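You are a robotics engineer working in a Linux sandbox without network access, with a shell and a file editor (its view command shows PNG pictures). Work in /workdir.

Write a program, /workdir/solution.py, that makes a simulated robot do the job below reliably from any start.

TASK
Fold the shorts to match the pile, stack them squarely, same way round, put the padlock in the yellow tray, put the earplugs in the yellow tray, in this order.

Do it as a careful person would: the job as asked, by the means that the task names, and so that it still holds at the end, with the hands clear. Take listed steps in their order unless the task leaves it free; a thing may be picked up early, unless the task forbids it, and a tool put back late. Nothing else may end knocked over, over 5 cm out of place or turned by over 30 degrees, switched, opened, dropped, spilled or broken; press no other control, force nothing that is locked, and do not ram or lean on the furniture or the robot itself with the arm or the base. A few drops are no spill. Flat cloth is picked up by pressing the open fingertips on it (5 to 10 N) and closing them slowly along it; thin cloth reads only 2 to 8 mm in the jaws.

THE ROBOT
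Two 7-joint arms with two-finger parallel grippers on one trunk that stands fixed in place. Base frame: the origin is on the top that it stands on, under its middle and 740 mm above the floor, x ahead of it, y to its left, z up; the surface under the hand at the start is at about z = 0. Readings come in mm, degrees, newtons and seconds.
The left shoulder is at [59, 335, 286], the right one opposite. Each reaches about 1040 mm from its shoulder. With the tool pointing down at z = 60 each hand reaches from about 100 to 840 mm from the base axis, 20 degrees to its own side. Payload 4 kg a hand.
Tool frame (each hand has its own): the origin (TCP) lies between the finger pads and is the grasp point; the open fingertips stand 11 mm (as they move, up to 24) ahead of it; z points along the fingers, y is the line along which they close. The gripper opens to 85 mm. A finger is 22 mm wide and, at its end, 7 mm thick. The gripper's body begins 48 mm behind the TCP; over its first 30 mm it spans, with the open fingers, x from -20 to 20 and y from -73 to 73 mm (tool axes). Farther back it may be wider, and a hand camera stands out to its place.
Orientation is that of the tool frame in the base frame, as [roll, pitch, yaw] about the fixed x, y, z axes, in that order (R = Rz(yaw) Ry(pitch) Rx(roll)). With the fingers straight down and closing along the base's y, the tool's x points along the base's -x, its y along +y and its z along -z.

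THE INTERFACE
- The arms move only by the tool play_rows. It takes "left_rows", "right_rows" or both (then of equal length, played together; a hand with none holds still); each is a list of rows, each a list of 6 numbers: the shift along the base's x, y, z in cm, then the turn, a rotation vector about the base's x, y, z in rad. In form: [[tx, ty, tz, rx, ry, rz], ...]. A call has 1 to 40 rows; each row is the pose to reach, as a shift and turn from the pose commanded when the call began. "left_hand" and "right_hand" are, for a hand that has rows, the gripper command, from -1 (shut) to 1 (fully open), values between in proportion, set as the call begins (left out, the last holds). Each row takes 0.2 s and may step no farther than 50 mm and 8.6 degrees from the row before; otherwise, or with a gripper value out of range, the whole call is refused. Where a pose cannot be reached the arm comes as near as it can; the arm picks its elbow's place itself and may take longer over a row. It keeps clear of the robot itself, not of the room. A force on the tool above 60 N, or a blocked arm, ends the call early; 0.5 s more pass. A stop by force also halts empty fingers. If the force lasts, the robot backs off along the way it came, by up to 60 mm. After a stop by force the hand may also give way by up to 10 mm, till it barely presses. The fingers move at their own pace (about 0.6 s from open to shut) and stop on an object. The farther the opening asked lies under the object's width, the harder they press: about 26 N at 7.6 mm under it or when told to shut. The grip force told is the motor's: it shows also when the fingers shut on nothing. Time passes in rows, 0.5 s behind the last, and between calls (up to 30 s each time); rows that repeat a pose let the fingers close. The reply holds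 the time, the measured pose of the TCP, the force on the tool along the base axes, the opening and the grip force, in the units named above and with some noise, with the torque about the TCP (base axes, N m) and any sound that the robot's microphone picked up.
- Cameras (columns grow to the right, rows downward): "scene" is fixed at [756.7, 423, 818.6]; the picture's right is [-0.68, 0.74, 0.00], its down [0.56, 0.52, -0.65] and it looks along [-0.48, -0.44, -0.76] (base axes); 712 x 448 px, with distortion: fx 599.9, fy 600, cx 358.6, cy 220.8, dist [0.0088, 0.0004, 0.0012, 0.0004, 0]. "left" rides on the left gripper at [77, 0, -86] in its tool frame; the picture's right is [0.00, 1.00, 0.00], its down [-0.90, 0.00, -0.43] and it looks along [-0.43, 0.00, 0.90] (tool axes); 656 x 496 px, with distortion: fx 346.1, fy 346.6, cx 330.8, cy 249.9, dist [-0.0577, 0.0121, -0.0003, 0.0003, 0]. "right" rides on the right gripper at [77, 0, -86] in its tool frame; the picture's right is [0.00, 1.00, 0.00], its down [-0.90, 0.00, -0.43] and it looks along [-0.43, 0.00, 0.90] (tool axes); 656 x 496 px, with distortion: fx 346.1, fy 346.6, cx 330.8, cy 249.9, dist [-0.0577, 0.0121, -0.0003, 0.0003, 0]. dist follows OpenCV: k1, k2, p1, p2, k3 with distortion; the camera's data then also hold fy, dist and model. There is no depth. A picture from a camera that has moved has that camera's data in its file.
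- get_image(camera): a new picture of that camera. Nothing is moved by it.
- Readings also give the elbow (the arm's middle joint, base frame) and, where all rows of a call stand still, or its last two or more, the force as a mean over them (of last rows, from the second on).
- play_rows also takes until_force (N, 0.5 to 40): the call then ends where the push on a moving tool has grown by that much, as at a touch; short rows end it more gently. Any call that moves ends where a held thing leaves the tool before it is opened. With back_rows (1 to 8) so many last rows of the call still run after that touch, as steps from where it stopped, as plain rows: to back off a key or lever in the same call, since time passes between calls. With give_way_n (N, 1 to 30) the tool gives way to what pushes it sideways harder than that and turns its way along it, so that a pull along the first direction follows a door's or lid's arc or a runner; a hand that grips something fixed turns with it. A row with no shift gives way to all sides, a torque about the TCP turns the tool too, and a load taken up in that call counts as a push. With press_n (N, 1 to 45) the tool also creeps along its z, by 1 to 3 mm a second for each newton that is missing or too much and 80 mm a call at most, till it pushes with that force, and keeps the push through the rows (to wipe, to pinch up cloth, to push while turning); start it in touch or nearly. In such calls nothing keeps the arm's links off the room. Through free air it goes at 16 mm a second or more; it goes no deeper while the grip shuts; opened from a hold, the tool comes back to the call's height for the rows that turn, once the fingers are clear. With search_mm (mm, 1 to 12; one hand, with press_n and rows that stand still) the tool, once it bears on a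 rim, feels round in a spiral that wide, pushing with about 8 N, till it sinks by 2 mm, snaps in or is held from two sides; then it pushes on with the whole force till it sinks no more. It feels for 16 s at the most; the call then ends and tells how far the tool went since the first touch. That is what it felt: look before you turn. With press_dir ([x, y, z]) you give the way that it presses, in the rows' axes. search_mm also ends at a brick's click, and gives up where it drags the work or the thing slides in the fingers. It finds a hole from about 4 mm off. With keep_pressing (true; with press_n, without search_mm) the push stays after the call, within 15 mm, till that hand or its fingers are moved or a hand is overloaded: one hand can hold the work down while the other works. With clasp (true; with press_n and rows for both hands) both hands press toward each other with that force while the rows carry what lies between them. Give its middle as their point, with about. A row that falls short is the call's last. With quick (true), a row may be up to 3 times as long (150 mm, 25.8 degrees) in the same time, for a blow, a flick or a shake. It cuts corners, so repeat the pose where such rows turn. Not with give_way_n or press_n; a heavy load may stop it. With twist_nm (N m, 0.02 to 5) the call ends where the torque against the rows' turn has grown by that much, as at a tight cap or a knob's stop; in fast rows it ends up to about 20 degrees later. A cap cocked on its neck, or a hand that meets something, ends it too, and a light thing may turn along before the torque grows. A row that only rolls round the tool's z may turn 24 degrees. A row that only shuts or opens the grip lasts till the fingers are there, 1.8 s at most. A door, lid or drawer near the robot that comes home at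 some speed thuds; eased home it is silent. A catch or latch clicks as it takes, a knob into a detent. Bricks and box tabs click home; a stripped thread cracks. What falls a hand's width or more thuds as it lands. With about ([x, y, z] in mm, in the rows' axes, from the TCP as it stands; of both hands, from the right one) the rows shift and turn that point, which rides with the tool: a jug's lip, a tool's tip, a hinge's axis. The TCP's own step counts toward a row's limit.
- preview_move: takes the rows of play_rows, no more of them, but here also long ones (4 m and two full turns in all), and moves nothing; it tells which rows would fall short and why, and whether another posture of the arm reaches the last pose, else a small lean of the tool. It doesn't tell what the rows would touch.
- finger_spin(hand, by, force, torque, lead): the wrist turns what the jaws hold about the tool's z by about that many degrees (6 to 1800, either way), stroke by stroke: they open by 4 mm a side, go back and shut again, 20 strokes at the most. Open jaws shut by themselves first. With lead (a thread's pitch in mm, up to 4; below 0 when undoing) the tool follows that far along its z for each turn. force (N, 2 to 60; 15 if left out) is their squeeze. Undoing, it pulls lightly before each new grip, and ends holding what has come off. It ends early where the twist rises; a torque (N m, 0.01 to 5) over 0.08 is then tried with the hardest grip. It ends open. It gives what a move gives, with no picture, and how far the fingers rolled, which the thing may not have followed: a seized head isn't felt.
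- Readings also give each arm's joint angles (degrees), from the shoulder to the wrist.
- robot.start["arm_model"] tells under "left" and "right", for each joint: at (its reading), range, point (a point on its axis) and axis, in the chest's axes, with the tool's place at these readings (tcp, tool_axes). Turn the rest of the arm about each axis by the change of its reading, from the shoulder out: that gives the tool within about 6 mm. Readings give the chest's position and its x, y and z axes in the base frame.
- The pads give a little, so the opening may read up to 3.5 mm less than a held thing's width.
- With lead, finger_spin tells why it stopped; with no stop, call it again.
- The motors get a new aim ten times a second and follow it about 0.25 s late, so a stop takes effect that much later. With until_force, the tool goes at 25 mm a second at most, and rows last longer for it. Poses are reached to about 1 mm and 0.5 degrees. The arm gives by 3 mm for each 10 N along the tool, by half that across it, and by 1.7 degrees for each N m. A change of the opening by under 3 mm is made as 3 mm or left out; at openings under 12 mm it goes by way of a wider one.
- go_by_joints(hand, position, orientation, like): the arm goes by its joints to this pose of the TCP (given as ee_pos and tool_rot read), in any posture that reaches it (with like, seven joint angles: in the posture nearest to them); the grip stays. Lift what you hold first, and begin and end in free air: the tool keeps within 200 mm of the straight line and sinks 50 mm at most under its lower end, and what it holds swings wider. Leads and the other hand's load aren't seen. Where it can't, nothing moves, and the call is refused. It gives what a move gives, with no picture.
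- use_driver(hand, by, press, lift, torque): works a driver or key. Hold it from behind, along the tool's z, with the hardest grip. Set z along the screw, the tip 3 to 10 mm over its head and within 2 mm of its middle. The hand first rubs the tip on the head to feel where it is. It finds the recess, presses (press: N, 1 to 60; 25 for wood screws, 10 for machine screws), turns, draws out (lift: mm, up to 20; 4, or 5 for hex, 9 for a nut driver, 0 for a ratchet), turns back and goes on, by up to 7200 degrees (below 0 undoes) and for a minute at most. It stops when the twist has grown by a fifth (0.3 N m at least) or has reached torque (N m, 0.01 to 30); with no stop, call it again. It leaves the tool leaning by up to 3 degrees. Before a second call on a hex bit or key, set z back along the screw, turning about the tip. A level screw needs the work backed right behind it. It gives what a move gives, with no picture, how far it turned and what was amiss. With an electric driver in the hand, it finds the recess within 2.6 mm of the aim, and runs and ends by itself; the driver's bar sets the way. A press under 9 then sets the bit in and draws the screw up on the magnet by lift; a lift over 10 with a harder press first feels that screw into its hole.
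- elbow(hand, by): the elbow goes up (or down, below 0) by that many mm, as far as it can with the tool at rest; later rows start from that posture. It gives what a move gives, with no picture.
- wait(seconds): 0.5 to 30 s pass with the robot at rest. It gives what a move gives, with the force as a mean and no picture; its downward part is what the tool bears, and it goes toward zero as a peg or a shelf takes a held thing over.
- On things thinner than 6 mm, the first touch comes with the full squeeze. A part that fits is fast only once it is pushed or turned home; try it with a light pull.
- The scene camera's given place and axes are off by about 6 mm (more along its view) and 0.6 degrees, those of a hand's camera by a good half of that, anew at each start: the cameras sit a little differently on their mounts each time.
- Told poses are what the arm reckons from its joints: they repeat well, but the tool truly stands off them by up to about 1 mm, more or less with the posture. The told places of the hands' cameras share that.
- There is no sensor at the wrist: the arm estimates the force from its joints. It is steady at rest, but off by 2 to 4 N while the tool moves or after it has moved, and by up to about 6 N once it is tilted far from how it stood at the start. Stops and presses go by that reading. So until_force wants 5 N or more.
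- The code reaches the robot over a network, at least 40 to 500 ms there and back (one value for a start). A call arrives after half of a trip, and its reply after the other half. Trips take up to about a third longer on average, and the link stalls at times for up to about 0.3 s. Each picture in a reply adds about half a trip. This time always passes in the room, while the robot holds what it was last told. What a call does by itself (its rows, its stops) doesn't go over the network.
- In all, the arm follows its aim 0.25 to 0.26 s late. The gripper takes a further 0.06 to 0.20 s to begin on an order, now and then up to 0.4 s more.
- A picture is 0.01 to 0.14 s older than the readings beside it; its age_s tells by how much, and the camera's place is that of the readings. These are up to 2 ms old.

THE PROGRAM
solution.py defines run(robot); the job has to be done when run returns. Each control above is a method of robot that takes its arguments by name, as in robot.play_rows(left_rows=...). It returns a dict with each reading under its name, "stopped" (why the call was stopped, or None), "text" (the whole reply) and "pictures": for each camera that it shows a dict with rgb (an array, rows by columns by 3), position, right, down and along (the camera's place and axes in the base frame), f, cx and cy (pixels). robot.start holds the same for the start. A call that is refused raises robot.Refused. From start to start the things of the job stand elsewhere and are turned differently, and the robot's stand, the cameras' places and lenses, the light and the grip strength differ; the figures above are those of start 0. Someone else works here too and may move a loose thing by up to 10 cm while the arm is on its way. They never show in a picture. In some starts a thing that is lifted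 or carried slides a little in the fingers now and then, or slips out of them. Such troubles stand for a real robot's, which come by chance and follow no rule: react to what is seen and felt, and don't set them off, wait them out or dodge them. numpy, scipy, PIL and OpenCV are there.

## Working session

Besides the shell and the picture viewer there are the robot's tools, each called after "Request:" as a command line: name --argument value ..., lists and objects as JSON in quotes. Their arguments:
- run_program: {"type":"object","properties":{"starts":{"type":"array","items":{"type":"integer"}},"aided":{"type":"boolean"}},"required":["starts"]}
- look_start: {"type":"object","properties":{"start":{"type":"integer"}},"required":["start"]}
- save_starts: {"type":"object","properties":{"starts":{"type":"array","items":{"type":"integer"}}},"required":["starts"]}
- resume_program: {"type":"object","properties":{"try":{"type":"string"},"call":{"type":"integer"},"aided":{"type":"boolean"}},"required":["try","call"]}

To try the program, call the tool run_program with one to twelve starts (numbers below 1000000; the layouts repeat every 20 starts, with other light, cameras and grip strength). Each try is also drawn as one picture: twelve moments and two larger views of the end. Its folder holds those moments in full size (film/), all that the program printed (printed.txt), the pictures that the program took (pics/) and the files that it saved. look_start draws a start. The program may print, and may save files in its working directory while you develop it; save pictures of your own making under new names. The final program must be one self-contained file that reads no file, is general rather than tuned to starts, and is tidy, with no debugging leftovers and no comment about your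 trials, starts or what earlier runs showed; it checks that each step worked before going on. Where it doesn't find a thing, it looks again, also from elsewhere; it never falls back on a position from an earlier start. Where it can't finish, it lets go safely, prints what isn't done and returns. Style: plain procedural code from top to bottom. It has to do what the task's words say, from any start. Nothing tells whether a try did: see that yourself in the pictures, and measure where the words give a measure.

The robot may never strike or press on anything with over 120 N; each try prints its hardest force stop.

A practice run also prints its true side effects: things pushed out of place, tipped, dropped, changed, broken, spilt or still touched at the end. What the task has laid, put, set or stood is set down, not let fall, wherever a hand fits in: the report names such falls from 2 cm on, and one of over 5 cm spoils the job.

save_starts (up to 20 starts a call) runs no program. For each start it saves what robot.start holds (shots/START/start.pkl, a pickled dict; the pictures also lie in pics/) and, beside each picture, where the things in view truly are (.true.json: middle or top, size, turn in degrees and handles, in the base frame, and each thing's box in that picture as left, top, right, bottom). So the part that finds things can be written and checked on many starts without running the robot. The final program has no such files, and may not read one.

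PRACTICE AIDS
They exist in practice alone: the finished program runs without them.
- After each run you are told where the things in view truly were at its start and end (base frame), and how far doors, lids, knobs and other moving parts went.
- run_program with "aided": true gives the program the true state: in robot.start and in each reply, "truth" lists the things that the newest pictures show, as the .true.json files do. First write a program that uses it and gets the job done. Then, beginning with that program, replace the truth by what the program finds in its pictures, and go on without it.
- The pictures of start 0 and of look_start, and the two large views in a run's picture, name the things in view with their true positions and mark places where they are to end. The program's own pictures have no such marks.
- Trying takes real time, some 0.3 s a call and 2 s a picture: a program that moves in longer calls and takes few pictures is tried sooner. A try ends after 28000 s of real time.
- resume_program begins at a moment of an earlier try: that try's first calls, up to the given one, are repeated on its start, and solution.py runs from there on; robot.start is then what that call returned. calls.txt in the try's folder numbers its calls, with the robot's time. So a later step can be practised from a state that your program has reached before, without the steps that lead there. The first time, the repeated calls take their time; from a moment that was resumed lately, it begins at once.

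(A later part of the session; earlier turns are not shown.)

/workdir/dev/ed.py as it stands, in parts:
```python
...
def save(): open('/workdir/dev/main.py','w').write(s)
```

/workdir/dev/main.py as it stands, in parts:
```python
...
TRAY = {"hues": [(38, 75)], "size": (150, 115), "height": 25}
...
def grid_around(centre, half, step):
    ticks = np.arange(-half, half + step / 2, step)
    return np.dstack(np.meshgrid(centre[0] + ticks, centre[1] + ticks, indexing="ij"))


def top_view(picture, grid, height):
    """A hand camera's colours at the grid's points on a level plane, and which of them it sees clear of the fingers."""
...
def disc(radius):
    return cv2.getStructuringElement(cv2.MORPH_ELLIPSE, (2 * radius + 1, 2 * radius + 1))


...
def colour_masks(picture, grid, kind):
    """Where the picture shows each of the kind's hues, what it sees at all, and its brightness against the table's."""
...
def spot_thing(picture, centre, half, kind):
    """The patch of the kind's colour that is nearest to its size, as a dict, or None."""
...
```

View /workdir/dev/s.jpg

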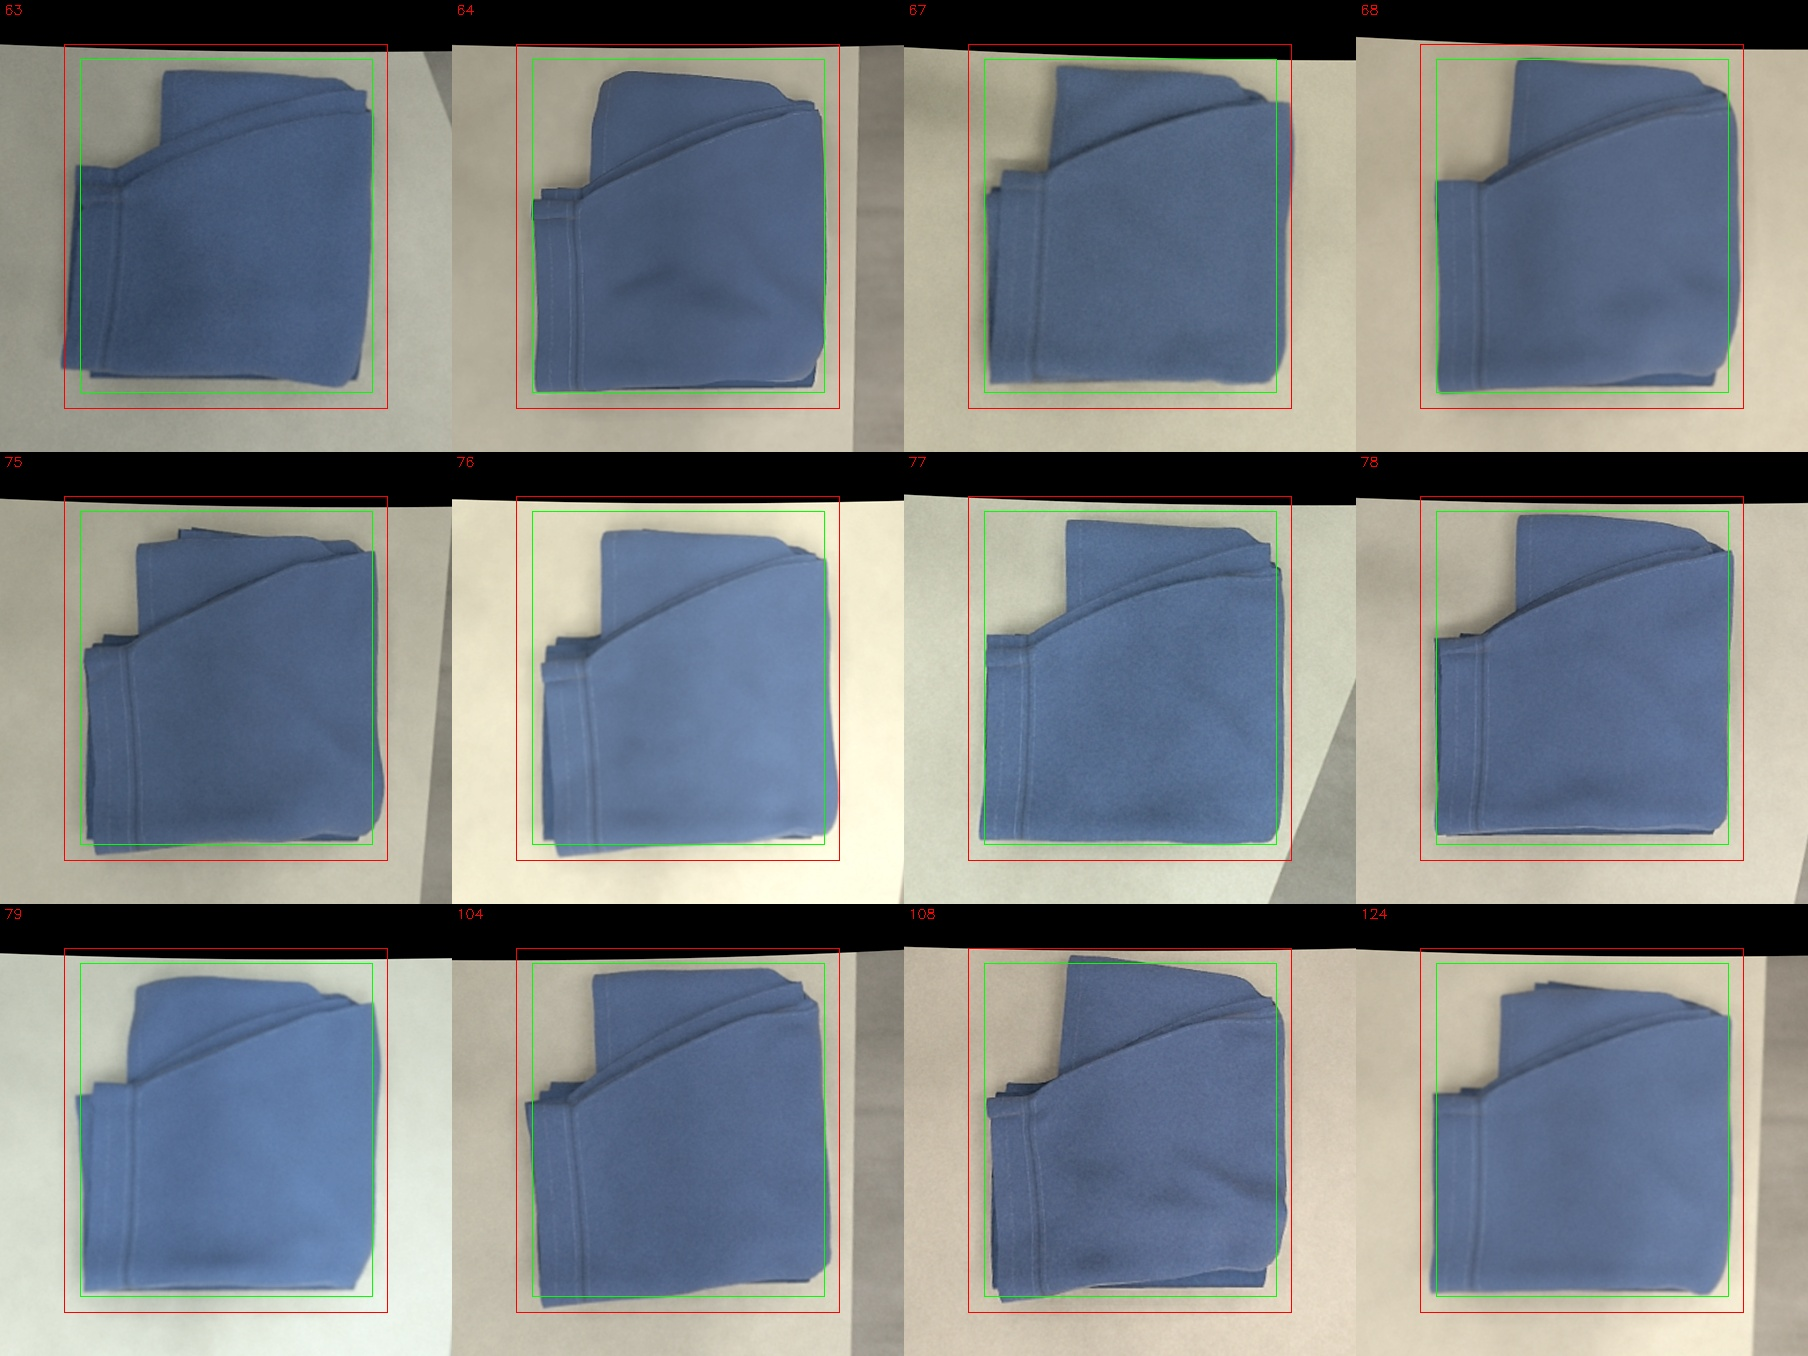

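```bash
cd /workdir && grep -vE "^(call|NOTE|PIC)" runs/022_start64/log.txt | grep -E "THING|AGAIN|ROOM|TRAYAT|FLAT|EDGE|PILE|Stop|stop" | cut -c1-200; echo; cat dev/dbg.py; cat dev/var.py; ls runs/022_start64 runs/022_start64/pics | head -80
```

```text
FLAT [120.  144.3] -0.2 481 {'waist': 192, 'hem': 312} 246300
EDGE left [ 582.7 -171.6]
EDGE right [156.2 -48.8]
   TPILE [463.0, 675.0, 24.0] 91.0
PILE [331.2 518.1] 1.1 269.1 307.1 73684
   TPILE [464.0, 675.0, 24.0] 92.0
   TPILE [464.0, 675.0, 24.0] 91.0
THING padlock [ 521.5 -304.5] 450 [67. 37.] 2 TRAY [ 381. -245.] 0 [150. 116.]
ROOM [31. 55.] False
AGAIN [1.5 2.5] [72. 37.]
#85 t164.2 take_to_tray r [516.6,-302.2,48.5] [-90,0,0] F[-0.5,-0.6,-0.6] o0.0 g32.2 j[-23,46,-43,101,40,49,52] e[330,-454,583] stopped in row 1 (right hand): the held thing left the tool; the command
THING padlock [ 493.5 -305.1] 407 [68. 39.] 3 TRAY [ 381.  -244.5] 180 [150. 116.]
ROOM [ 4. 20.] False
AGAIN [1.7 1.9] [73. 38.]
TRAYAT 0.74 0.0
#119 t204.0 take_to_tray r [408.9,-262.2,10.9] [-90,0,0] F[-0.7,0.0,0.8] o38.0 g41.6 j[-18,42,-42,122,52,35,29] e[325,-424,599] stopped in row 6 (right hand): the force on the tool changed by as much 
THING padlock [ 407.9 -260.7] 450 [66. 36.] 2 TRAY [ 380.5 -245. ] 180 [150. 116.]
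THING earplugs [ 590.5 -358.2] 55 [56. 37.] 1 TRAY [ 381. -245.] 0 [150. 116.]
ROOM [100. 100.] False
AGAIN [1.2 1.4] [59. 36.]
TRAYAT 0.62 0.0
THING earplugs [ 351.7 -245. ] 90 [58. 38.] 3 TRAY [ 381. -245.] 180 [150. 116.]


# ======== development only
import time
V=dict(ha=26,hb=34,wa=16,wb=38,fa=3,ga=33,gb=0,sk=35,tu=2,tv=7,tc=52)
S={}
PADS=np.array( [[598, -195], [513, -129], [536, -213], [544, -240], [522, -288], [594, -205], [532, -194], [563, -235], [612, -283], [591, -268], [580, -224], [555, -269], [554, -108], [520, -165], [514, -76], [510, -99], [524, -200], [524, -198], [546, -60], [513, -200]] )
def log(*a):
    with open('log.txt','a') as f: print(*a,file=f)
KNOWN=('t:','left_','right_','chest','left joints','right joints')
def note(bot,hands):
    import sys
    r=bot['reply']; S['n']+=1
    f=sys._getframe(2); names=[]
    while f and f.f_code.co_name!='run': names.append(f.f_code.co_name); f=f.f_back
    tag=[n for n in names if n not in('travel','move','stay')][:1]
    s=' | '.join(f"{h[0]} {np.round(where(bot,h)[:3],1).tolist()} {np.round(where(bot,h)[3:]).astype(int).tolist()} F{r[h+'_force']} o{r[h+'_opening']} g{r[h+'_gripper_force']} j{[int(round(a)) for a in r[h+'_joint angles']]} e{[int(a) for a in r[h+'_elbow']]}" for h in hands).replace(', ',',')
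    log(f"#{S['n']} t{r['t']}",*tag,s,*[l for l in r['text'].split('\n') if not l.startswith(KNOWN)])
def truth(bot,name): return [t for t in bot['reply'].get('truth',[]) if name in t['name']]
def short(v): return str(np.round(v).astype(int).tolist()).replace(' ','')
def note_picture(bot,cam):
    S['n']+=1; log(f"#{S['n']} pic {cam} {S.pop('tag','')}")
    for t in truth(bot,'work shorts'):
        line=' '.join(short(t[k]) for k in('centre','own_corners','top_z','neck'))
        if line!=S.get('line'): log('   TRUTH',line)
        S['line']=line
    for t in truth(bot,'folded'):
        if t['centre'][2]>16 and S.get('pile')!=(t['centre'],t['yaw']): S['pile']=(t['centre'],t['yaw']); log('   TPILE',t['centre'],t['yaw'])
    for n in ('padlock','earplugs','yellow tray'):
        for t in truth(bot,n):
            if 'centre' in t and S.get(n)!=(t['centre'],t['yaw'],t['tilt']): S[n]=(t['centre'],t['yaw'],t['tilt']); log('   TOBJ',n,*S[n])
def peek(bot,tag,*cams):
    if tag in V.get('peek',''):
        for c in cams+('left',)+(('right',) if tag in V.get('peekr','') else ()): S['tag']=tag; snap(bot,c)
def judge(bot,pile,length):
    if not V.get('peek'): return
    mid=to_base(pile,length/2,158)
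    travel(bot,{'left':view_pose('left',to_base(pile,length/2,120),520,pile[1]+270,12)},grip=OPEN); S['tag']='judge'; snap(bot,'left')
    for t in truth(bot,'work shorts'):
        if 'pile' in S:
            f=(np.array(S['pile'][0][:2]),wrap(S['pile'][1],90))
            log('JUDGE',*[short([*to_frame(f,np.array(p[:2])),p[2]]) for p in t['own_corners']+[t['neck'],t['centre']]],'top',t['top_z'],'corners',*[short(to_frame(f,np.array(p[:2]))) for p in t['corners']])
def begin(bot):
    import resource; resource.setrlimit(resource.RLIMIT_CPU,(900,900))
    S['n']=0; open('log.txt','w').close()
    t=truth(bot,'padlock'); lay=int(np.argmin(np.linalg.norm(PADS-t[0]['centre'][:2],axis=1))) if t else -1
    V.update(variant(lay)); log('VAR',lay,variant(lay)); note_picture(bot,'start'); S['n']=0
def variant(lay):
    return dict(peek='over lay rfree drag')
runs/022_start64:
calls.txt
film
film.png
log.txt
pics
printed.txt
solution.py

runs/022_start64/pics:
000_left.json
000_left.png
000_right.json
000_right.png
000_scene.json
000_scene.png
006_left.json
006_left.png
008_left.json
008_left.png
011_left.json
011_left.png
012_right.json
012_right.png
025_left.json
025_left.png
027_left.json
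027_left.png
030_left.json
030_left.png
032_left.json
032_left.png
035_left.json
035_left.png
037_left.json
037_left.png
040_left.json
040_left.png
042_left.json
042_left.png
053_left.json
053_left.png
056_left.json
056_left.png
061_left.json
061_left.png
064_left.json
064_left.png
076_left.json
076_left.png
079_left.json
079_left.png
081_left.json
081_left.png
083_right.json
083_right.png
085_right.json
085_right.png
088_right.json
088_right.png
090_right.json
090_right.png
093_right.json
093_right.png
095_right.json
095_right.png
097_right.json
097_right.png
099_right.json
099_right.png
102_right.json
102_right.png
111_right.json
111_right.png
113_right.json
113_right.png
115_right.json
115_right.png
118_right.json
118_right.png
```

```bash
cd /workdir && awk '/STACK/{f=1} f' runs/022_start64/log.txt | cut -c1-260 | head -120; tail -5 runs/022_start64/calls.txt | cut -c1-200; wc -l runs/022_start64/calls.txt runs/022_start63/calls.txt
```

```text
STACK -7.0 7.0 -1.0 2.0
#62 t130.7 judge l [464.5,588.3,398.4] [-89,0,12] F[2.7,-1.0,-0.9] o85.1 g0.1 j[-6,19,31,65,0,91,-56] e[201,351,682]
#63 pic left judge
JUDGE [-53,134,33] [-73,155,13] [-134,42,35] [-138,22,55] [-136,-153,35] [11,-16,42] top 67.0 corners [-73,155] [-136,-153] [125,-134] [128,121]
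#64 t133.2 survey r [496.7,-199.9,274.6] [180,16,0] F[0.0,-0.8,0.0] o84.7 g0.0 j[-2,12,-27,99,14,56,-30] e[142,-338,699]
#65 pic right 
#66 t135.2 survey r [445.3,-199.8,305.8] [-180,-10,0] F[-0.9,0.1,1.5] o84.7 g0.0 j[-2,24,-29,77,7,91,-26] e[223,-342,673]
#67 pic right 
#68 t137.5 close_look r [345.3,-244.6,191.1] [180,-1,0] F[-0.2,-0.8,0.7] o84.7 g0.0 j[-9,8,-28,118,4,56,-22] e[111,-345,702]
#69 pic right 
#70 t141.4 close_look r [389.5,-290.1,190.9] [-90,0,0] F[-1.0,-1.3,0.4] o84.7 g0.0 j[-27,14,-40,113,10,57,72] e[141,-380,696]
#71 pic right 
CALIB right [7.8 0.8]
#72 t145.5 close_look r [341.7,-244.5,190.5] [180,0,0] F[1.0,-1.9,0.5] o84.7 g0.2 j[-10,7,-28,120,4,55,-21] e[103,-344,704]
#73 pic right 
#74 t147.8 survey r [496.4,-200.2,274.6] [180,16,0] F[-0.1,0.1,1.1] o84.7 g0.1 j[-2,12,-27,99,15,57,-31] e[143,-338,698]
#75 pic right 
#76 t149.6 survey r [444.7,-199.6,306.2] [-180,-10,0] F[0.3,1.0,1.6] o84.7 g0.1 j[-3,24,-30,77,7,91,-26] e[224,-344,673]
#77 pic right 
#78 t152.1 close_look r [468.7,-304.0,121.2] [180,-1,0] F[-0.4,-2.1,-0.5] o84.7 g0.0 j[-15,28,-26,106,15,50,-18] e[248,-386,658]
#79 pic right 
THING padlock [ 521.5 -304.5] 450 [67. 37.] 2 TRAY [ 381. -245.] 0 [150. 116.]
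ROOM [31. 55.] False
#80 t157.2 put_in_tray r [521.1,-305.0,47.9] [-90,0,0] F[-1.4,1.1,2.0] o55.7 g0.0 j[-24,46,-42,100,39,49,53] e[332,-457,580]
#81 pic right 
AGAIN [1.5 2.5] [72. 37.]
#82 t160.0 put_in_tray r [521.1,-303.9,2.6] [-90,0,0] F[0.0,-1.5,1.0] o55.7 g0.1 j[-21,50,-38,102,43,44,50] e[356,-452,559]
#83 t161.8 put_in_tray r [521.3,-303.8,3.0] [-90,0,0] F[-0.2,-0.6,1.3] o38.0 g42.0 j[-21,50,-38,102,43,44,50] e[356,-452,559]
#84 t163.4 take_to_tray r [521.8,-304.5,48.4] [-90,0,0] F[-1.3,-0.7,0.3] o34.8 g2.4 j[-23,46,-42,100,39,50,53] e[331,-452,583]
#85 t164.2 take_to_tray r [516.6,-302.2,48.5] [-90,0,0] F[-0.5,-0.6,-0.6] o0.0 g32.2 j[-23,46,-43,101,40,49,52] e[330,-454,583] stopped in row 1 (right hand): the held thing left the tool; the commanded pose is now the measured one
#86 t165.7 let_go r [516.6,-302.3,48.3] [-90,0,0] F[0.0,-0.7,-0.5] o49.6 g0.1 j[-23,46,-43,101,40,49,52] e[330,-454,583]
#87 t167.0 let_go r [516.4,-302.2,110.7] [-90,0,0] F[-0.7,0.6,-1.8] o49.6 g0.0 j[-26,40,-47,98,34,57,57] e[297,-453,611]
#88 t170.5 close_look r [333.9,-244.9,190.5] [-180,0,0] F[-0.1,0.2,0.5] o85.1 g0.0 j[-16,6,-35,120,4,54,-22] e[96,-347,704]
#89 pic right 
   TOBJ padlock [504.0, -293.0, 9.0] -42.0 0
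#90 t171.8 close_look r [334.1,-245.1,191.4] [-180,0,0] F[-0.5,1.0,1.2] o85.1 g0.0 j[-16,6,-35,120,4,55,-21] e[96,-347,704]
#91 pic right 
#92 t173.1 close_look r [333.1,-285.3,190.5] [-180,0,0] F[-0.1,-0.5,0.2] o85.1 g0.1 j[-21,5,-32,122,3,55,-12] e[86,-347,706]
#93 pic right 
#94 t174.8 close_look r [333.5,-204.7,191.4] [-180,0,0] F[-1.2,-0.1,0.4] o85.1 g0.0 j[-9,8,-37,118,6,55,-32] e[117,-345,703]
#95 pic right 
#96 t176.9 survey r [496.6,-199.8,273.7] [180,16,0] F[-0.6,-1.1,0.5] o85.1 g0.0 j[-9,13,-36,99,17,57,-33] e[149,-350,697]
#97 pic right 
#98 t178.7 survey r [445.2,-200.2,306.4] [-180,-10,0] F[-0.4,-0.3,-0.4] o85.1 g0.1 j[-7,25,-38,77,10,92,-29] e[231,-358,669]
#99 pic right 
#100 t181.0 close_look r [337.0,-245.1,191.2] [-180,0,0] F[-1.3,0.0,-1.3] o85.1 g0.1 j[-18,7,-38,120,5,55,-23] e[104,-351,703]
#101 pic right 
#102 t182.4 close_look r [334.3,-244.1,190.5] [-180,0,0] F[0.1,0.2,-0.1] o85.1 g0.0 j[-18,7,-38,120,5,55,-23] e[99,-349,704]
#103 pic right 
#104 t184.4 close_look r [334.4,-284.2,191.6] [180,0,0] F[0.4,0.4,2.1] o85.1 g0.0 j[-24,4,-34,122,3,54,-13] e[85,-347,706]
#105 pic right 
#106 t186.0 close_look r [333.7,-204.5,189.6] [180,0,0] F[-1.5,-1.0,-1.9] o85.1 g0.0 j[-11,9,-39,118,7,55,-33] e[118,-348,701]
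#107 pic right 
#108 t187.3 close_look r [346.5,-244.5,191.6] [180,0,0] F[1.5,1.3,1.5] o85.1 g0.1 j[-17,8,-37,118,5,55,-22] e[110,-353,702]
#109 pic right 
#110 t189.2 close_look r [462.7,-301.6,120.9] [-180,0,0] F[-0.3,0.2,1.0] o85.1 g0.1 j[-18,28,-30,108,19,50,-22] e[246,-395,658]
#111 pic right 
THING padlock [ 493.5 -305.1] 407 [68. 39.] 3 TRAY [ 381.  -244.5] 180 [150. 116.]
ROOM [ 4. 20.] False
#112 t192.9 put_in_tray r [492.9,-305.6,48.1] [-133,0,0] F[-1.2,-1.0,2.4] o56.4 g0.0 j[-22,41,-37,107,35,44,13] e[312,-436,605]
#113 pic right 
AGAIN [1.7 1.9] [73. 38.]
#114 t196.0 put_in_tray r [493.9,-304.6,3.1] [-133,0,0] F[-0.8,-0.6,1.3] o56.4 g0.0 j[-18,46,-32,108,39,37,10] e[342,-429,582]
#115 t197.6 put_in_tray r [493.8,-305.1,3.5] [-133,0,0] F[-0.4,1.3,2.0] o38.0 g41.3 j[-18,46,-32,108,39,38,9] e[342,-428,582]
#116 t199.0 take_to_tray r [493.2,-305.3,48.0] [-133,0,0] F[0.5,2.0,1.1] o38.0 g41.5 j[-22,42,-38,106,35,44,12] e[315,-439,601]
#117 t201.1 take_to_tray r [409.1,-261.6,48.2] [-90,0,0] F[-1.0,-0.4,-2.4] o38.0 g41.7 j[-23,39,-48,121,45,40,35] e[296,-438,617]
#118 pic right 
   TOBJ padlock [409.0, -245.0, 50.0] 0.0 3
TRAYAT 0.74 0.0
#119 t204.0 take_to_tray r [408.9,-262.2,10.9] [-90,0,0] F[-0.7,0.0,0.8] o38.0 g41.6 j[-18,42,-42,122,52,35,29] e[325,-424,599] stopped in row 6 (right hand): the force on the tool changed by as much as was asked; the commanded pose now lies on the row's line,
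#120 t205.1 let_go r [408.9,-262.2,10.8] [-90,0,0] F[-0.4,0.1,0.8] o50.7 g0.0 j[-18,42,-42,122,52,35,29] e[325,-424,599]
#121 t206.6 let_go r [408.9,-262.3,110.3] [-90,0,0] F[-1.9,1.3,1.1] o50.7 g0.0 j[-29,32,-56,117,36,49,43] e[249,-443,645]
#122 t210.1 close_look r [334.1,-244.3,190.3] [180,0,0] F[1.2,0.9,-0.5] o84.7 g0.0 j[-22,7,-42,120,6,55,-24] e[101,-354,704]
#123 pic right 
   TOBJ padlock [408.0, -246.0, 13.0] 0.0 0
#124 t211.4 close_look r [334.0,-243.8,191.6] [180,0,0] F[0.5,-0.2,-0.8] o84.7 g0.1 j[-22,7,-42,120,6,55,-24] e[102,-354,704]
#125 pic right 
#126 t212.8 close_look r [332.7,-285.2,190.5] [180,0,0] F[-1.6,0.9,2.0] o84.7 g0.1 j[-28,5,-39,122,4,54,-13] e[85,-350,705]
#127 pic right 
#128 t214.3 close_look r [334.5,-204.5,191.4] [-180,0,0] F[-0.6,-0.4,-0.4] o84.7 g0.0 j[-16,10,-46,118,9,56,-34] e[124,-357,701]
#129 pic right 
#130 t217.1 survey r [495.1,-200.8,273.6] [180,16,0] F[-1.2,0.1,0.2] o84.7 g0.2 j[-13,14,-41,99,19,58,-35] e[152,-359,694]
#131 pic right 
#132 t218.9 survey r [445.8,-199.9,306.0] [-180,-10,0] F[-0.6,-0.2,1.5] o84.7 g0.1 j[-10,26,-43,76,13,92,-31] e[237,-368,665]
#133 pic right 
#134 t221.0 close_look r [338.3,-244.2,190.5] [-180,0,0] F[-1.1,0.3,1.1] o84.7 g0.1 j[-22,8,-44,119,7,55,-25] e[109,-357,702]
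#135 pic right 
#136 t222.7 close_look r [354.6,-262.2,121.1] [180,0,0] F[0.2,-0.5,1.5] o84.7 g0.0 j[-20,19,-40,125,18,42,-32] e[179,-382,686]
#137 pic right 
THING padlock [ 407.9 -260.7] 450 [66. 36.] 2 TRAY [ 380.5 -245. ] 180 [150. 116.]
#138 t225.0 close_look r [342.9,-244.6,191.1] [-180,0,0] F[-0.6,-0.8,3.0] o84.7 g0.0 j[-24,9,-45,119,8,55,-25] e[111,-360,703]
#139 pic right 
#140 t227.2 survey r [496.4,-199.7,273.9] [-180,16,0] F[-1.2,-2.2,0.0] o84.7 g0.1 j[-13,14,-42,99,19,57,-35] e[153,-359,694]
#141 pic right 
#142 t229.1 survey r [444.9,-199.5,306.8] [-180,-10,0] F[0.8,-0.6,0.2] o84.7 g0.2 j[-10,26,-43,76,13,92,-31] e[238,-369,664]
#143 pic right 
#144 t232.5 close_look r [536.8,-356.1,121.2] [180,0,0] F[-1.2,0.6,-0.6] o84.7 g0.1 j[-26,38,-37,93,26,58,-19] e[287,-449,619]
#145 pic right 
THING earplugs [ 590.5 -358.2] 55 [56. 37.] 1 TRAY [ 381. -245.] 0 [150. 116.]
ROOM [100. 100.] False
#146 t236.6 put_in_tray r [590.5,-358.8,47.3] [-125,0,0] F[0.2,-0.8,1.0] o54.7 g0.1 j[-27,53,-45,85,42,59,27] e[355,-489,540]
#147 pic right 
AGAIN [1.2 1.4] [59. 36.]
#148 t239.4 put_in_tray r [590.3,-357.4,2.8] [-124,0,0] F[-2.8,-0.9,1.2] o54.7 g0.1 j[-27,57,-43,87,45,54,25] e[371,-493,516]
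#149 t241.0 put_in_tray r [590.3,-357.7,2.9] [-124,0,0] F[-3.1,-1.0,1.5] o35.9 g41.8 j[-27,57,-43,87,45,54,25] e[371,-493,516]
#150 t242.5 take_to_tray r [590.5,-358.4,48.4] [-125,0,0] F[0.5,-0.9,-0.5] o35.9 g41.7 j[-27,53,-45,85,42,59,27] e[354,-490,540]
#151 t246.2 take_to_tray r [353.7,-244.4,48.1] [-90,0,0] F[-0.2,-1.1,2.1] o35.9 g41.7 j[-23,38,-54,130,52,39,20] e[290,-436,622]
#152 pic right 
   TOBJ earplugs [353.0, -245.0, 55.0] 180.0 0
TRAYAT 0.62 0.0
#153 t249.1 take_to_tray r [352.7,-245.0,7.1] [-90,0,0] F[0.8,-0.6,3.4] o35.9 g41.5 j[-16,42,-45,132,63,32,11] e[322,-413,604]
#154 t250.2 let_go r [352.6,-245.0,7.0] [-90,0,0] F[1.0,-0.5,2.1] o48.8 g0.1 j[-16,41,-45,132,63,32,11] e[322,-413,604]
#155 t251.9 let_go r [352.7,-245.7,109.9] [-90,0,0] F[-0.3,1.0,-0.2] o48.8 g0.0 j[-32,31,-66,126,40,48,31] e[234,-452,649]
#156 t255.4 close_look r [334.6,-243.9,191.2] [180,0,0] F[-1.7,0.1,0.6] o85.1 g0.0 j[-31,9,-53,120,9,55,-27] e[108,-367,701]
#157 pic right 
   TOBJ padlock [411.0, -246.0, 13.0] -1.0 0
   TOBJ earplugs [352.0, -245.0, 14.0] -180.0 0
#158 t256.7 close_look r [333.3,-245.3,190.5] [180,0,0] F[-0.8,0.3,0.7] o85.1 g0.1 j[-31,9,-53,120,9,55,-27] e[107,-366,702]
#159 pic right 
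#160 t258.1 close_look r [334.3,-285.2,190.6] [180,0,0] F[-0.3,0.3,-0.1] o85.1 g0.0 j[-38,7,-51,121,6,55,-16] e[90,-362,703]
167 264.8 s get_image
168 267.5 s play_rows
169 267.7 s get_image
170 269.0 s play_rows
171 269.2 s get_image
 171 runs/022_start64/calls.txt
 115 runs/022_start63/calls.txt
 286 total
```

```bash
cd /workdir && cat > dev/t_tray.py <<'EOF'
import sys,json,numpy as np,cv2
from PIL import Image
exec(open('/workdir/dev/main.py').read()); V={}
def load(p):
    d=json.load(open(p+'.json')); d={k:(np.array(v) if isinstance(v,list) else v) for k,v in d.items()}
    d['rgb']=np.array(Image.open(p+'.png').convert('RGB')); return d
if __name__=='__main__':
    ims=[]
    for n in (73,89,91,93,95,101,109,123):
        p=load(f'runs/022_start64/pics/{n:03d}_right')
        if n==73: print(p.keys())
        t=spot_thing(p,np.array([381,-245.]),240,TRAY)
        print(n,t and (t['body'].round(),t['size'].round(),t['whole'],round(t['misfit'])))
        grid=grid_around(np.array([381,-245.]),150,1)
        masks,seen,_=colour_masks(p,grid,TRAY)
        col,_=top_view(p,grid,25)
        v=col.copy(); v[~seen]*=0.5; e=masks[0]-cv2.erode(masks[0],disc(1)); v[e>0]=[255,0,0]
        ims.append(np.vstack([cv2.resize(p['rgb'],(301,228)),v[::-1,::-1].astype(np.uint8)]))
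    Image.fromarray(np.vstack([np.hstack(ims[:4]),np.hstack(ims[4:])])).save('dev/s.jpg',quality=90)
EOF
python3 dev/t_tray.py
```

```text
Traceback (most recent call last):
  File "/workdir/dev/t_tray.py", line 10, in <module>
    p=load(f'runs/022_start64/pics/{n:03d}_right')
  File "/workdir/dev/t_tray.py", line 5, in load
    d=json.load(open(p+'.json')); d={k:(np.array(v) if isinstance(v,list) else v) for k,v in d.items()}
                ~~~~^^^^^^^^^^^
FileNotFoundError: [Errno 2] No such file or directory: 'runs/022_start64/pics/073_right.json'
```

```bash
cd /workdir && ls runs/022_start64/pics/*.png | xargs -n1 basename | tr '\n' ' '; echo; grep -n "pic " runs/022_start64/log.txt | cut -d: -f2 | tr '\n' ' '; tail -22 runs/022_start64/log.txt | cut -c1-200
```

```text
000_left.png 000_right.png 000_scene.png 006_left.png 008_left.png 011_left.png 012_right.png 025_left.png 027_left.png 030_left.png 032_left.png 035_left.png 037_left.png 040_left.png 042_left.png 053_left.png 056_left.png 061_left.png 064_left.png 076_left.png 079_left.png 081_left.png 083_right.png 085_right.png 088_right.png 090_right.png 093_right.png 095_right.png 097_right.png 099_right.png 102_right.png 111_right.png 113_right.png 115_right.png 118_right.png 120_right.png 122_right.png 124_right.png 126_right.png 129_right.png 131_right.png 133_right.png 135_right.png 137_right.png 143_right.png 149_right.png 151_right.png 153_right.png 155_right.png 157_right.png 160_right.png 162_right.png 164_right.png 166_right.png 168_right.png 170_right.png 173_right.png 175_right.png 181_right.png 186_right.png 188_right.png 190_right.png 193_right.png 195_right.png 197_right.png 199_right.png 201_right.png 
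#1 pic start  #4 pic left  #6 pic left  #8 pic left  #9 pic right  #19 pic left  #21 pic left  #23 pic left  #25 pic left  #27 pic left  #29 pic left  #31 pic left  #33 pic left  #41 pic left over #43 pic left lay #47 pic left rfree #49 pic left drag #59 pic left  #61 pic left  #63 pic left judge #65 pic right  #67 pic right  #69 pic right  #71 pic right  #73 pic right  #75 pic right  #77 pic right  #79 pic right  #81 pic right  #89 pic right  #91 pic right  #93 pic right  #95 pic right  #97 pic right  #99 pic right  #101 pic right  #103 pic right  #105 pic right  #107 pic right  #109 pic right  #111 pic right  #113 pic right  #118 pic right  #123 pic right  #125 pic right  #127 pic right  #129 pic right  #131 pic right  #133 pic right  #135 pic right  #137 pic right  #139 pic right  #141 pic right  #143 pic right  #145 pic right  #147 pic right  #152 pic right  #157 pic right  #159 pic right  #161 pic right  #163 pic right  #165 pic right  #167 pic right  #169 pic right  #171 pic right  #153 t249.1 take_to_tray r [352.7,-245.0,7.1] [-90,0,0] F[0.8,-0.6,3.4] o35.9 g41.5 j[-16,42,-45,132,63,32,11] e[322,-413,604]
#154 t250.2 let_go r [352.6,-245.0,7.0] [-90,0,0] F[1.0,-0.5,2.1] o48.8 g0.1 j[-16,41,-45,132,63,32,11] e[322,-413,604]
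#155 t251.9 let_go r [352.7,-245.7,109.9] [-90,0,0] F[-0.3,1.0,-0.2] o48.8 g0.0 j[-32,31,-66,126,40,48,31] e[234,-452,649]
#156 t255.4 close_look r [334.6,-243.9,191.2] [180,0,0] F[-1.7,0.1,0.6] o85.1 g0.0 j[-31,9,-53,120,9,55,-27] e[108,-367,701]
#157 pic right 
   TOBJ padlock [411.0, -246.0, 13.0] -1.0 0
   TOBJ earplugs [352.0, -245.0, 14.0] -180.0 0
#158 t256.7 close_look r [333.3,-245.3,190.5] [180,0,0] F[-0.8,0.3,0.7] o85.1 g0.1 j[-31,9,-53,120,9,55,-27] e[107,-366,702]
#159 pic right 
#160 t258.1 close_look r [334.3,-285.2,190.6] [180,0,0] F[-0.3,0.3,-0.1] o85.1 g0.0 j[-38,7,-51,121,6,55,-16] e[90,-362,703]
#161 pic right 
#162 t260.4 close_look r [333.3,-205.2,191.0] [180,0,0] F[-1.7,-0.4,1.2] o85.1 g0.0 j[-23,12,-55,118,12,56,-37] e[131,-369,698]
#163 pic right 
#164 t262.6 survey r [496.4,-199.7,274.3] [-180,16,0] F[-0.8,-2.0,0.3] o85.1 g0.2 j[-19,16,-51,98,23,59,-39] e[162,-374,691]
#165 pic right 
#166 t264.6 survey r [445.1,-200.7,306.2] [180,-10,0] F[-2.2,1.1,1.9] o85.1 g0.0 j[-13,28,-49,76,16,93,-34] e[245,-382,660]
#167 pic right 
#168 t267.5 close_look r [338.8,-243.7,190.9] [-180,0,0] F[0.8,1.9,0.5] o85.1 g0.0 j[-32,10,-55,119,10,56,-28] e[114,-374,701]
#169 pic right 
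#170 t269.0 close_look r [298.5,-244.6,120.1] [180,0,0] F[-0.4,-0.4,2.0] o85.1 g0.0 j[-24,14,-50,133,18,39,-40] e[146,-376,695]
#171 pic right 
THING earplugs [ 351.7 -245. ] 90 [58. 38.] 3 TRAY [ 381. -245.] 180 [150. 116.]
```

```bash
cd /workdir && sed -i 's/for n in (73,89,91,93,95,101,109,123)/for n in (93,111,113,115,118,124,133,149)/; s/if n==73/if n==93/' dev/t_tray.py && python3 dev/t_tray.py
```

```text
dict_keys(['position', 'right', 'down', 'along', 'f', 'cx', 'cy', 'fy', 'dist', 'model', 'age_s', 'rgb'])
93 (array([ 389., -244.]), array([150., 116.]), True, 1)
111 (array([ 389., -244.]), array([150., 116.]), False, 1)
113 (array([ 388., -244.]), array([150., 116.]), False, 1)
115 (array([ 388., -244.]), array([149., 115.]), False, 1)
118 (array([ 388., -244.]), array([151., 116.]), False, 1)
124 (array([ 389., -244.]), array([150., 116.]), False, 1)
133 (array([ 389., -244.]), array([150., 116.]), True, 1)
149 (array([ 389., -244.]), array([150., 116.]), False, 1)
```

View /workdir/dev/s.jpg

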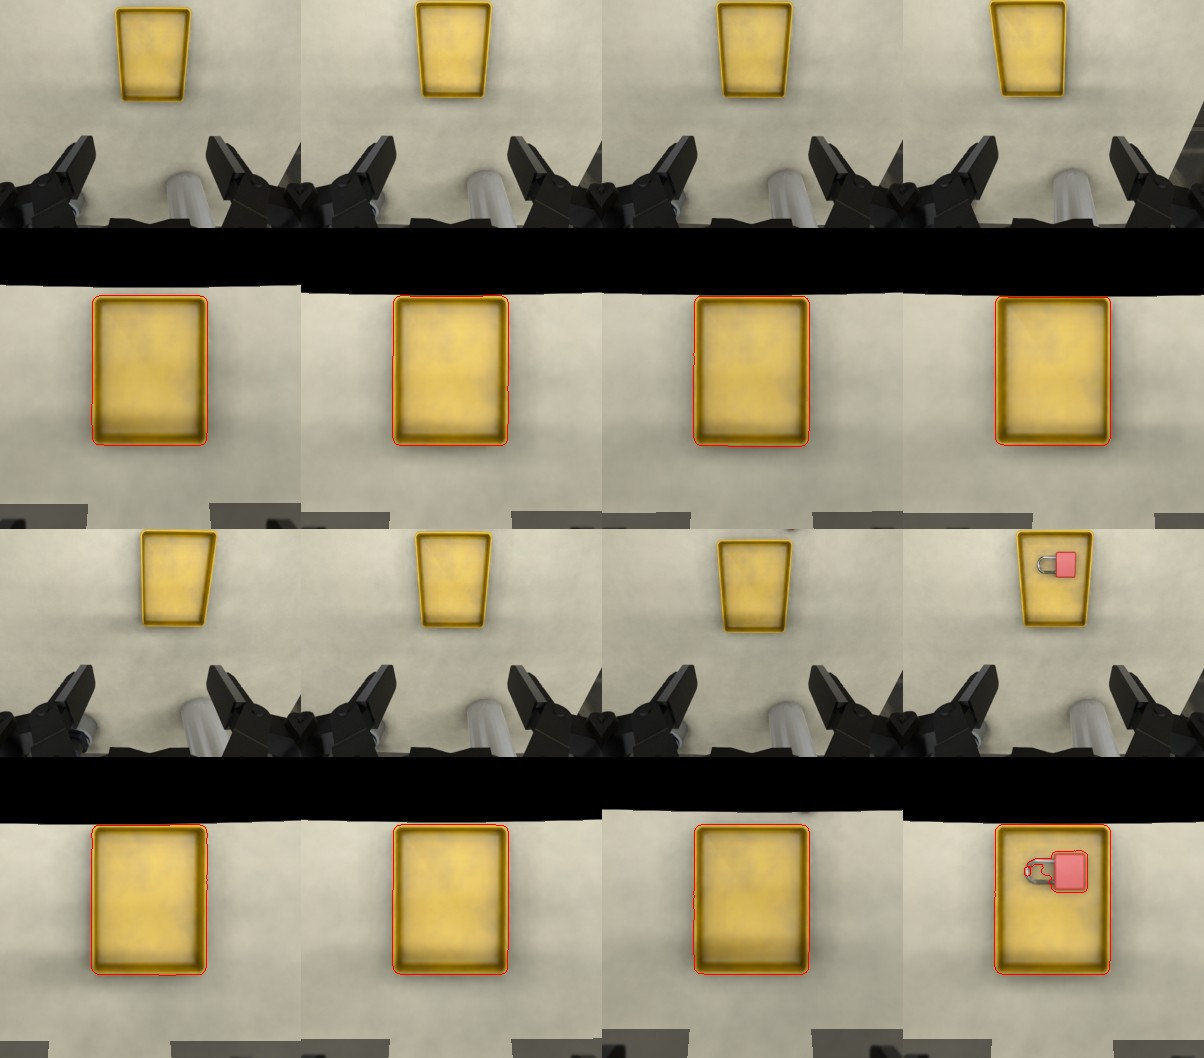

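```bash
cd /workdir && grep -H JUDGE runs/02[012]_*/log.txt | sed 's/runs\///; s/\/log.txt:JUDGE//' | cut -c1-150; ls runs/022_start67/film; cat dev/st2.py; cat dev/exp.py | head -60
```

```text
020_start60 [-33,131,33] [-66,154,32] [-141,47,38] [-133,22,59] [-140,-150,37] [16,-19,41] top 63.0 corners [-140,-153] [135,-148] [131,127] [-66,154]
020_start61 [-57,112,33] [-79,140,27] [-135,35,37] [-135,16,58] [-139,-159,42] [13,-26,42] top 69.0 corners [-79,140] [-139,-159] [135,-147] [132,111]
020_start62 [-59,124,33] [-81,140,34] [-138,49,36] [-136,29,47] [-146,-149,39] [8,-23,42] top 62.0 corners [-81,140] [-146,-149] [121,-158] [134,109]
020_start65 [-24,119,34] [-73,142,22] [-153,46,32] [-142,20,56] [-154,-149,43] [3,-22,41] top 66.0 corners [-79,142] [-154,-149] [109,-158] [132,106]
020_start66 [-42,149,34] [-82,149,28] [-134,48,33] [-135,25,50] [-138,-149,36] [13,-16,41] top 67.0 corners [-138,-154] [117,-134] [126,125] [-82,149]
020_start67 [-44,125,33] [-75,141,23] [-145,22,36] [-135,17,57] [-127,-164,49] [13,-22,43] top 65.0 corners [-79,140] [-127,-164] [118,-153] [133,116]
020_start68 [-49,153,33] [-69,156,19] [-136,58,39] [-133,43,51] [-138,-137,40] [13,-5,42] top 64.0 corners [-138,-137] [121,-133] [139,114] [-69,156]
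020_start69 [-37,138,33] [-66,157,28] [-147,39,37] [-138,28,52] [-141,-157,39] [12,-19,42] top 68.0 corners [-141,-157] [116,-141] [106,137] [-66,157]
020_start70 [-47,128,34] [-74,137,30] [-133,44,37] [-131,37,55] [-140,-148,45] [16,-19,42] top 63.0 corners [-140,-148] [123,-154] [143,111] [-74,137]
020_start71 [-54,137,34] [-68,142,38] [-139,42,36] [-128,40,50] [-144,-143,50] [11,-20,41] top 63.0 corners [-68,142] [-145,-144] [113,-153] [135,108]
021_start63 [-32,137,33] [-47,164,32] [-154,49,25] [-141,29,52] [-161,-141,43] [6,-17,42] top 62.0 corners [-161,-141] [107,-154] [122,136] [-47,164]
021_start69 [-39,136,33] [-69,151,33] [-145,32,37] [-136,27,55] [-141,-156,48] [14,-21,41] top 59.0 corners [-141,-156] [121,-158] [131,118] [-69,151]
021_start72 [-39,136,33] [-59,167,17] [-143,44,37] [-134,13,60] [-134,-154,36] [13,-16,41] top 67.0 corners [-61,169] [-134,-160] [120,-143] [143,107]
021_start73 [-52,140,33] [-71,156,29] [-147,34,37] [-140,31,50] [-140,-157,45] [10,-15,43] top 66.0 corners [-71,156] [-140,-157] [121,-143] [122,127]
021_start74 [-52,132,33] [-68,147,15] [-144,30,36] [-129,35,53] [-133,-149,51] [13,-17,41] top 69.0 corners [-77,145] [-134,-153] [127,-144] [144,113]
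021_start75 [-46,136,33] [-58,150,44] [-131,24,36] [-127,16,54] [-118,-164,47] [24,-21,42] top 62.0 corners [-58,150] [-118,-164] [135,-146] [142,119]
021_start76 [-41,126,33] [-91,119,27] [-138,41,35] [-131,29,56] [-137,-150,48] [13,-21,41] top 65.0 corners [-94,125] [-137,-150] [141,-132] [132,118]
021_start77 [-23,125,33] [-54,145,33] [-150,46,36] [-133,44,54] [-158,-135,52] [17,-18,41] top 60.0 corners [-54,145] [-158,-136] [130,-150] [150,109]
021_start78 [-49,134,33] [-59,167,26] [-144,31,34] [-137,15,58] [-129,-163,43] [14,-17,42] top 61.0 corners [-59,167] [-129,-163] [126,-147] [125,129]
021_start79 [-53,147,33] [-67,158,30] [-130,25,34] [-132,26,49] [-103,-155,45] [18,-12,42] top 71.0 corners [-74,155] [-103,-155] [117,-142] [134,130]
022_start104 [-51,130,33] [-74,147,27] [-144,24,35] [-137,11,49] [-124,-170,40] [17,-20,41] top 61.0 corners [-74,147] [-124,-170] [147,-129] [118,132
022_start108 [-35,146,33] [-57,168,29] [-130,21,36] [-134,18,52] [-119,-164,47] [21,-15,42] top 73.0 corners [-57,168] [-119,-164] [136,-121] [137,121
022_start124 [-47,127,33] [-75,135,24] [-145,39,39] [-136,28,54] [-142,-152,46] [12,-19,41] top 58.0 corners [-79,133] [-142,-152] [129,-142] [137,114
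022_start63 [-45,127,33] [-59,148,29] [-148,56,36] [-140,29,51] [-157,-140,42] [9,-17,42] top 58.0 corners [-157,-140] [114,-155] [130,123] [-59,148]
022_start64 [-53,134,33] [-73,155,13] [-134,42,35] [-138,22,55] [-136,-153,35] [11,-16,42] top 67.0 corners [-73,155] [-136,-153] [125,-134] [128,121]
022_start67 [-42,127,33] [-62,146,29] [-135,28,33] [-114,40,54] [-127,-144,55] [22,-20,41] top 65.0 corners [-65,145] [-126,-151] [135,-148] [156,111]
022_start68 [-34,137,33] [-55,158,26] [-136,35,33] [-131,30,54] [-127,-158,40] [21,-13,41] top 68.0 corners [-59,158] [-127,-158] [136,-127] [141,125]
022_start75 [-47,141,35] [-84,134,28] [-138,22,36] [-132,22,54] [-122,-164,47] [17,-21,42] top 64.0 corners [-84,134] [-122,-164] [130,-145] [137,120]
022_start76 [-51,132,33] [-72,145,35] [-130,26,36] [-129,8,57] [-114,-168,39] [21,-22,42] top 63.0 corners [-72,145] [-114,-168] [136,-148] [137,116]
022_start77 [-50,125,33] [-69,157,30] [-147,44,36] [-142,20,55] [-146,-153,42] [11,-20,41] top 62.0 corners [-69,157] [-147,-151] [131,-147] [123,127]
022_start78 [-40,139,33] [-61,161,32] [-144,40,36] [-132,29,60] [-138,-149,48] [16,-14,42] top 64.0 corners [-61,161] [-138,-149] [125,-145] [131,131]
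022_start79 [-52,131,33] [-76,144,16] [-141,34,36] [-120,37,50] [-126,-152,49] [16,-15,42] top 66.0 corners [-84,142] [-126,-152] [132,-137] [144,123]
00_0s.png
01_18s.png
02_38s.png
03_51s.png
04_64s.png
05_86s.png
06_98s.png
07_118s.png
08_135s.png
09_151s.png
10_178s.png
11_188s.png
import sys; sys.path.insert(0,'/workdir/dev')
from st import *
for d in runs(sys.argv[1]):
    T=truths(d); x,y,h=pile(d); txt=open(d+'/log.txt').read()
    m=re.search(r'DRAG (\d+) (\d+)',txt); 
    if not m: continue
    sh=float(m.group(1)); dd=float((re.findall(r"'dd': (\d+)",txt)+[45])[0]); dv=sh*np.array([np.cos(np.radians(dd)),np.sin(np.radians(dd)),0])
    print(d.split('/')[-1],'pile',(x,y,round(h)),m.group(0),re.search(r"'peek': '[^']*'(.*)}",txt).group(1).replace("'",'').replace(': ','='))
    for t in T:
        tag=t[0].split(':')[-1]
        if tag in('lay','rfree','drag','judge') or t is T[-1]:
            print('   ',tag.ljust(6),S(fr(np.vstack([t[2],t[4]]),np.array([x,y]),h)+(dv if tag in('lay','rfree') else 0)))

def tpile(bot):
    t=[t for t in truth(bot,'folded') if t['centre'][2]>16][0]
    return (np.array(t['centre'][:2]),wrap(t['yaw'],90))
def look(bot,f,tag='judge'):
    travel(bot,{'left':view_pose('left',to_base(f,0,-20),520,f[1]+270,12)},grip=OPEN); S['tag']=tag; snap(bot,'left')
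    for t in truth(bot,'work shorts'):
        P=[np.array([*to_frame(f,np.array(p[:2])),p[2]]) for p in t['own_corners']+[t['neck']]]
        line=['JUDGE',*[short(p) for p in P],'top',t['top_z'],'corners',*[short(to_frame(f,np.array(p[:2]))) for p in t['corners']],'pile',short(tpile(bot)[0]),tpile(bot)[1]]
        log(*line); print(*line)
    return P
def nudge(bot,f,p,d,force=6,grip=0,yaw=270):
    q=reachable('left',pose(to_base(f,*p),PILE_TOP+18,f[1]+yaw))
    travel(bot,{'left':[shifted(q,z=50),q]},step=35,grip=grip)
    stay(bot,['left'],5,press_n=force,press_dir=[0,0,-1])
    q=where(bot,'left')
    move(bot,{'left':shifted(q,to_base((0,f[1]),*d))},step=5,press_n=force,press_dir=[0,0,-1])
    print('nudge',p,d,force,'z',q[2].round(1),where(bot,'left')[2].round(1),bot['reply']['left_force'])
    travel(bot,{'left':shifted(where(bot,'left'),z=60)},step=20)
def run(robot):
    bot = {"robot": robot, "reply": robot.start}
    S['n']=0; open('log.txt','w').close(); V['peek']=''
    note_picture(bot,'start'); f=tpile(bot)
    exp(bot,f)
```

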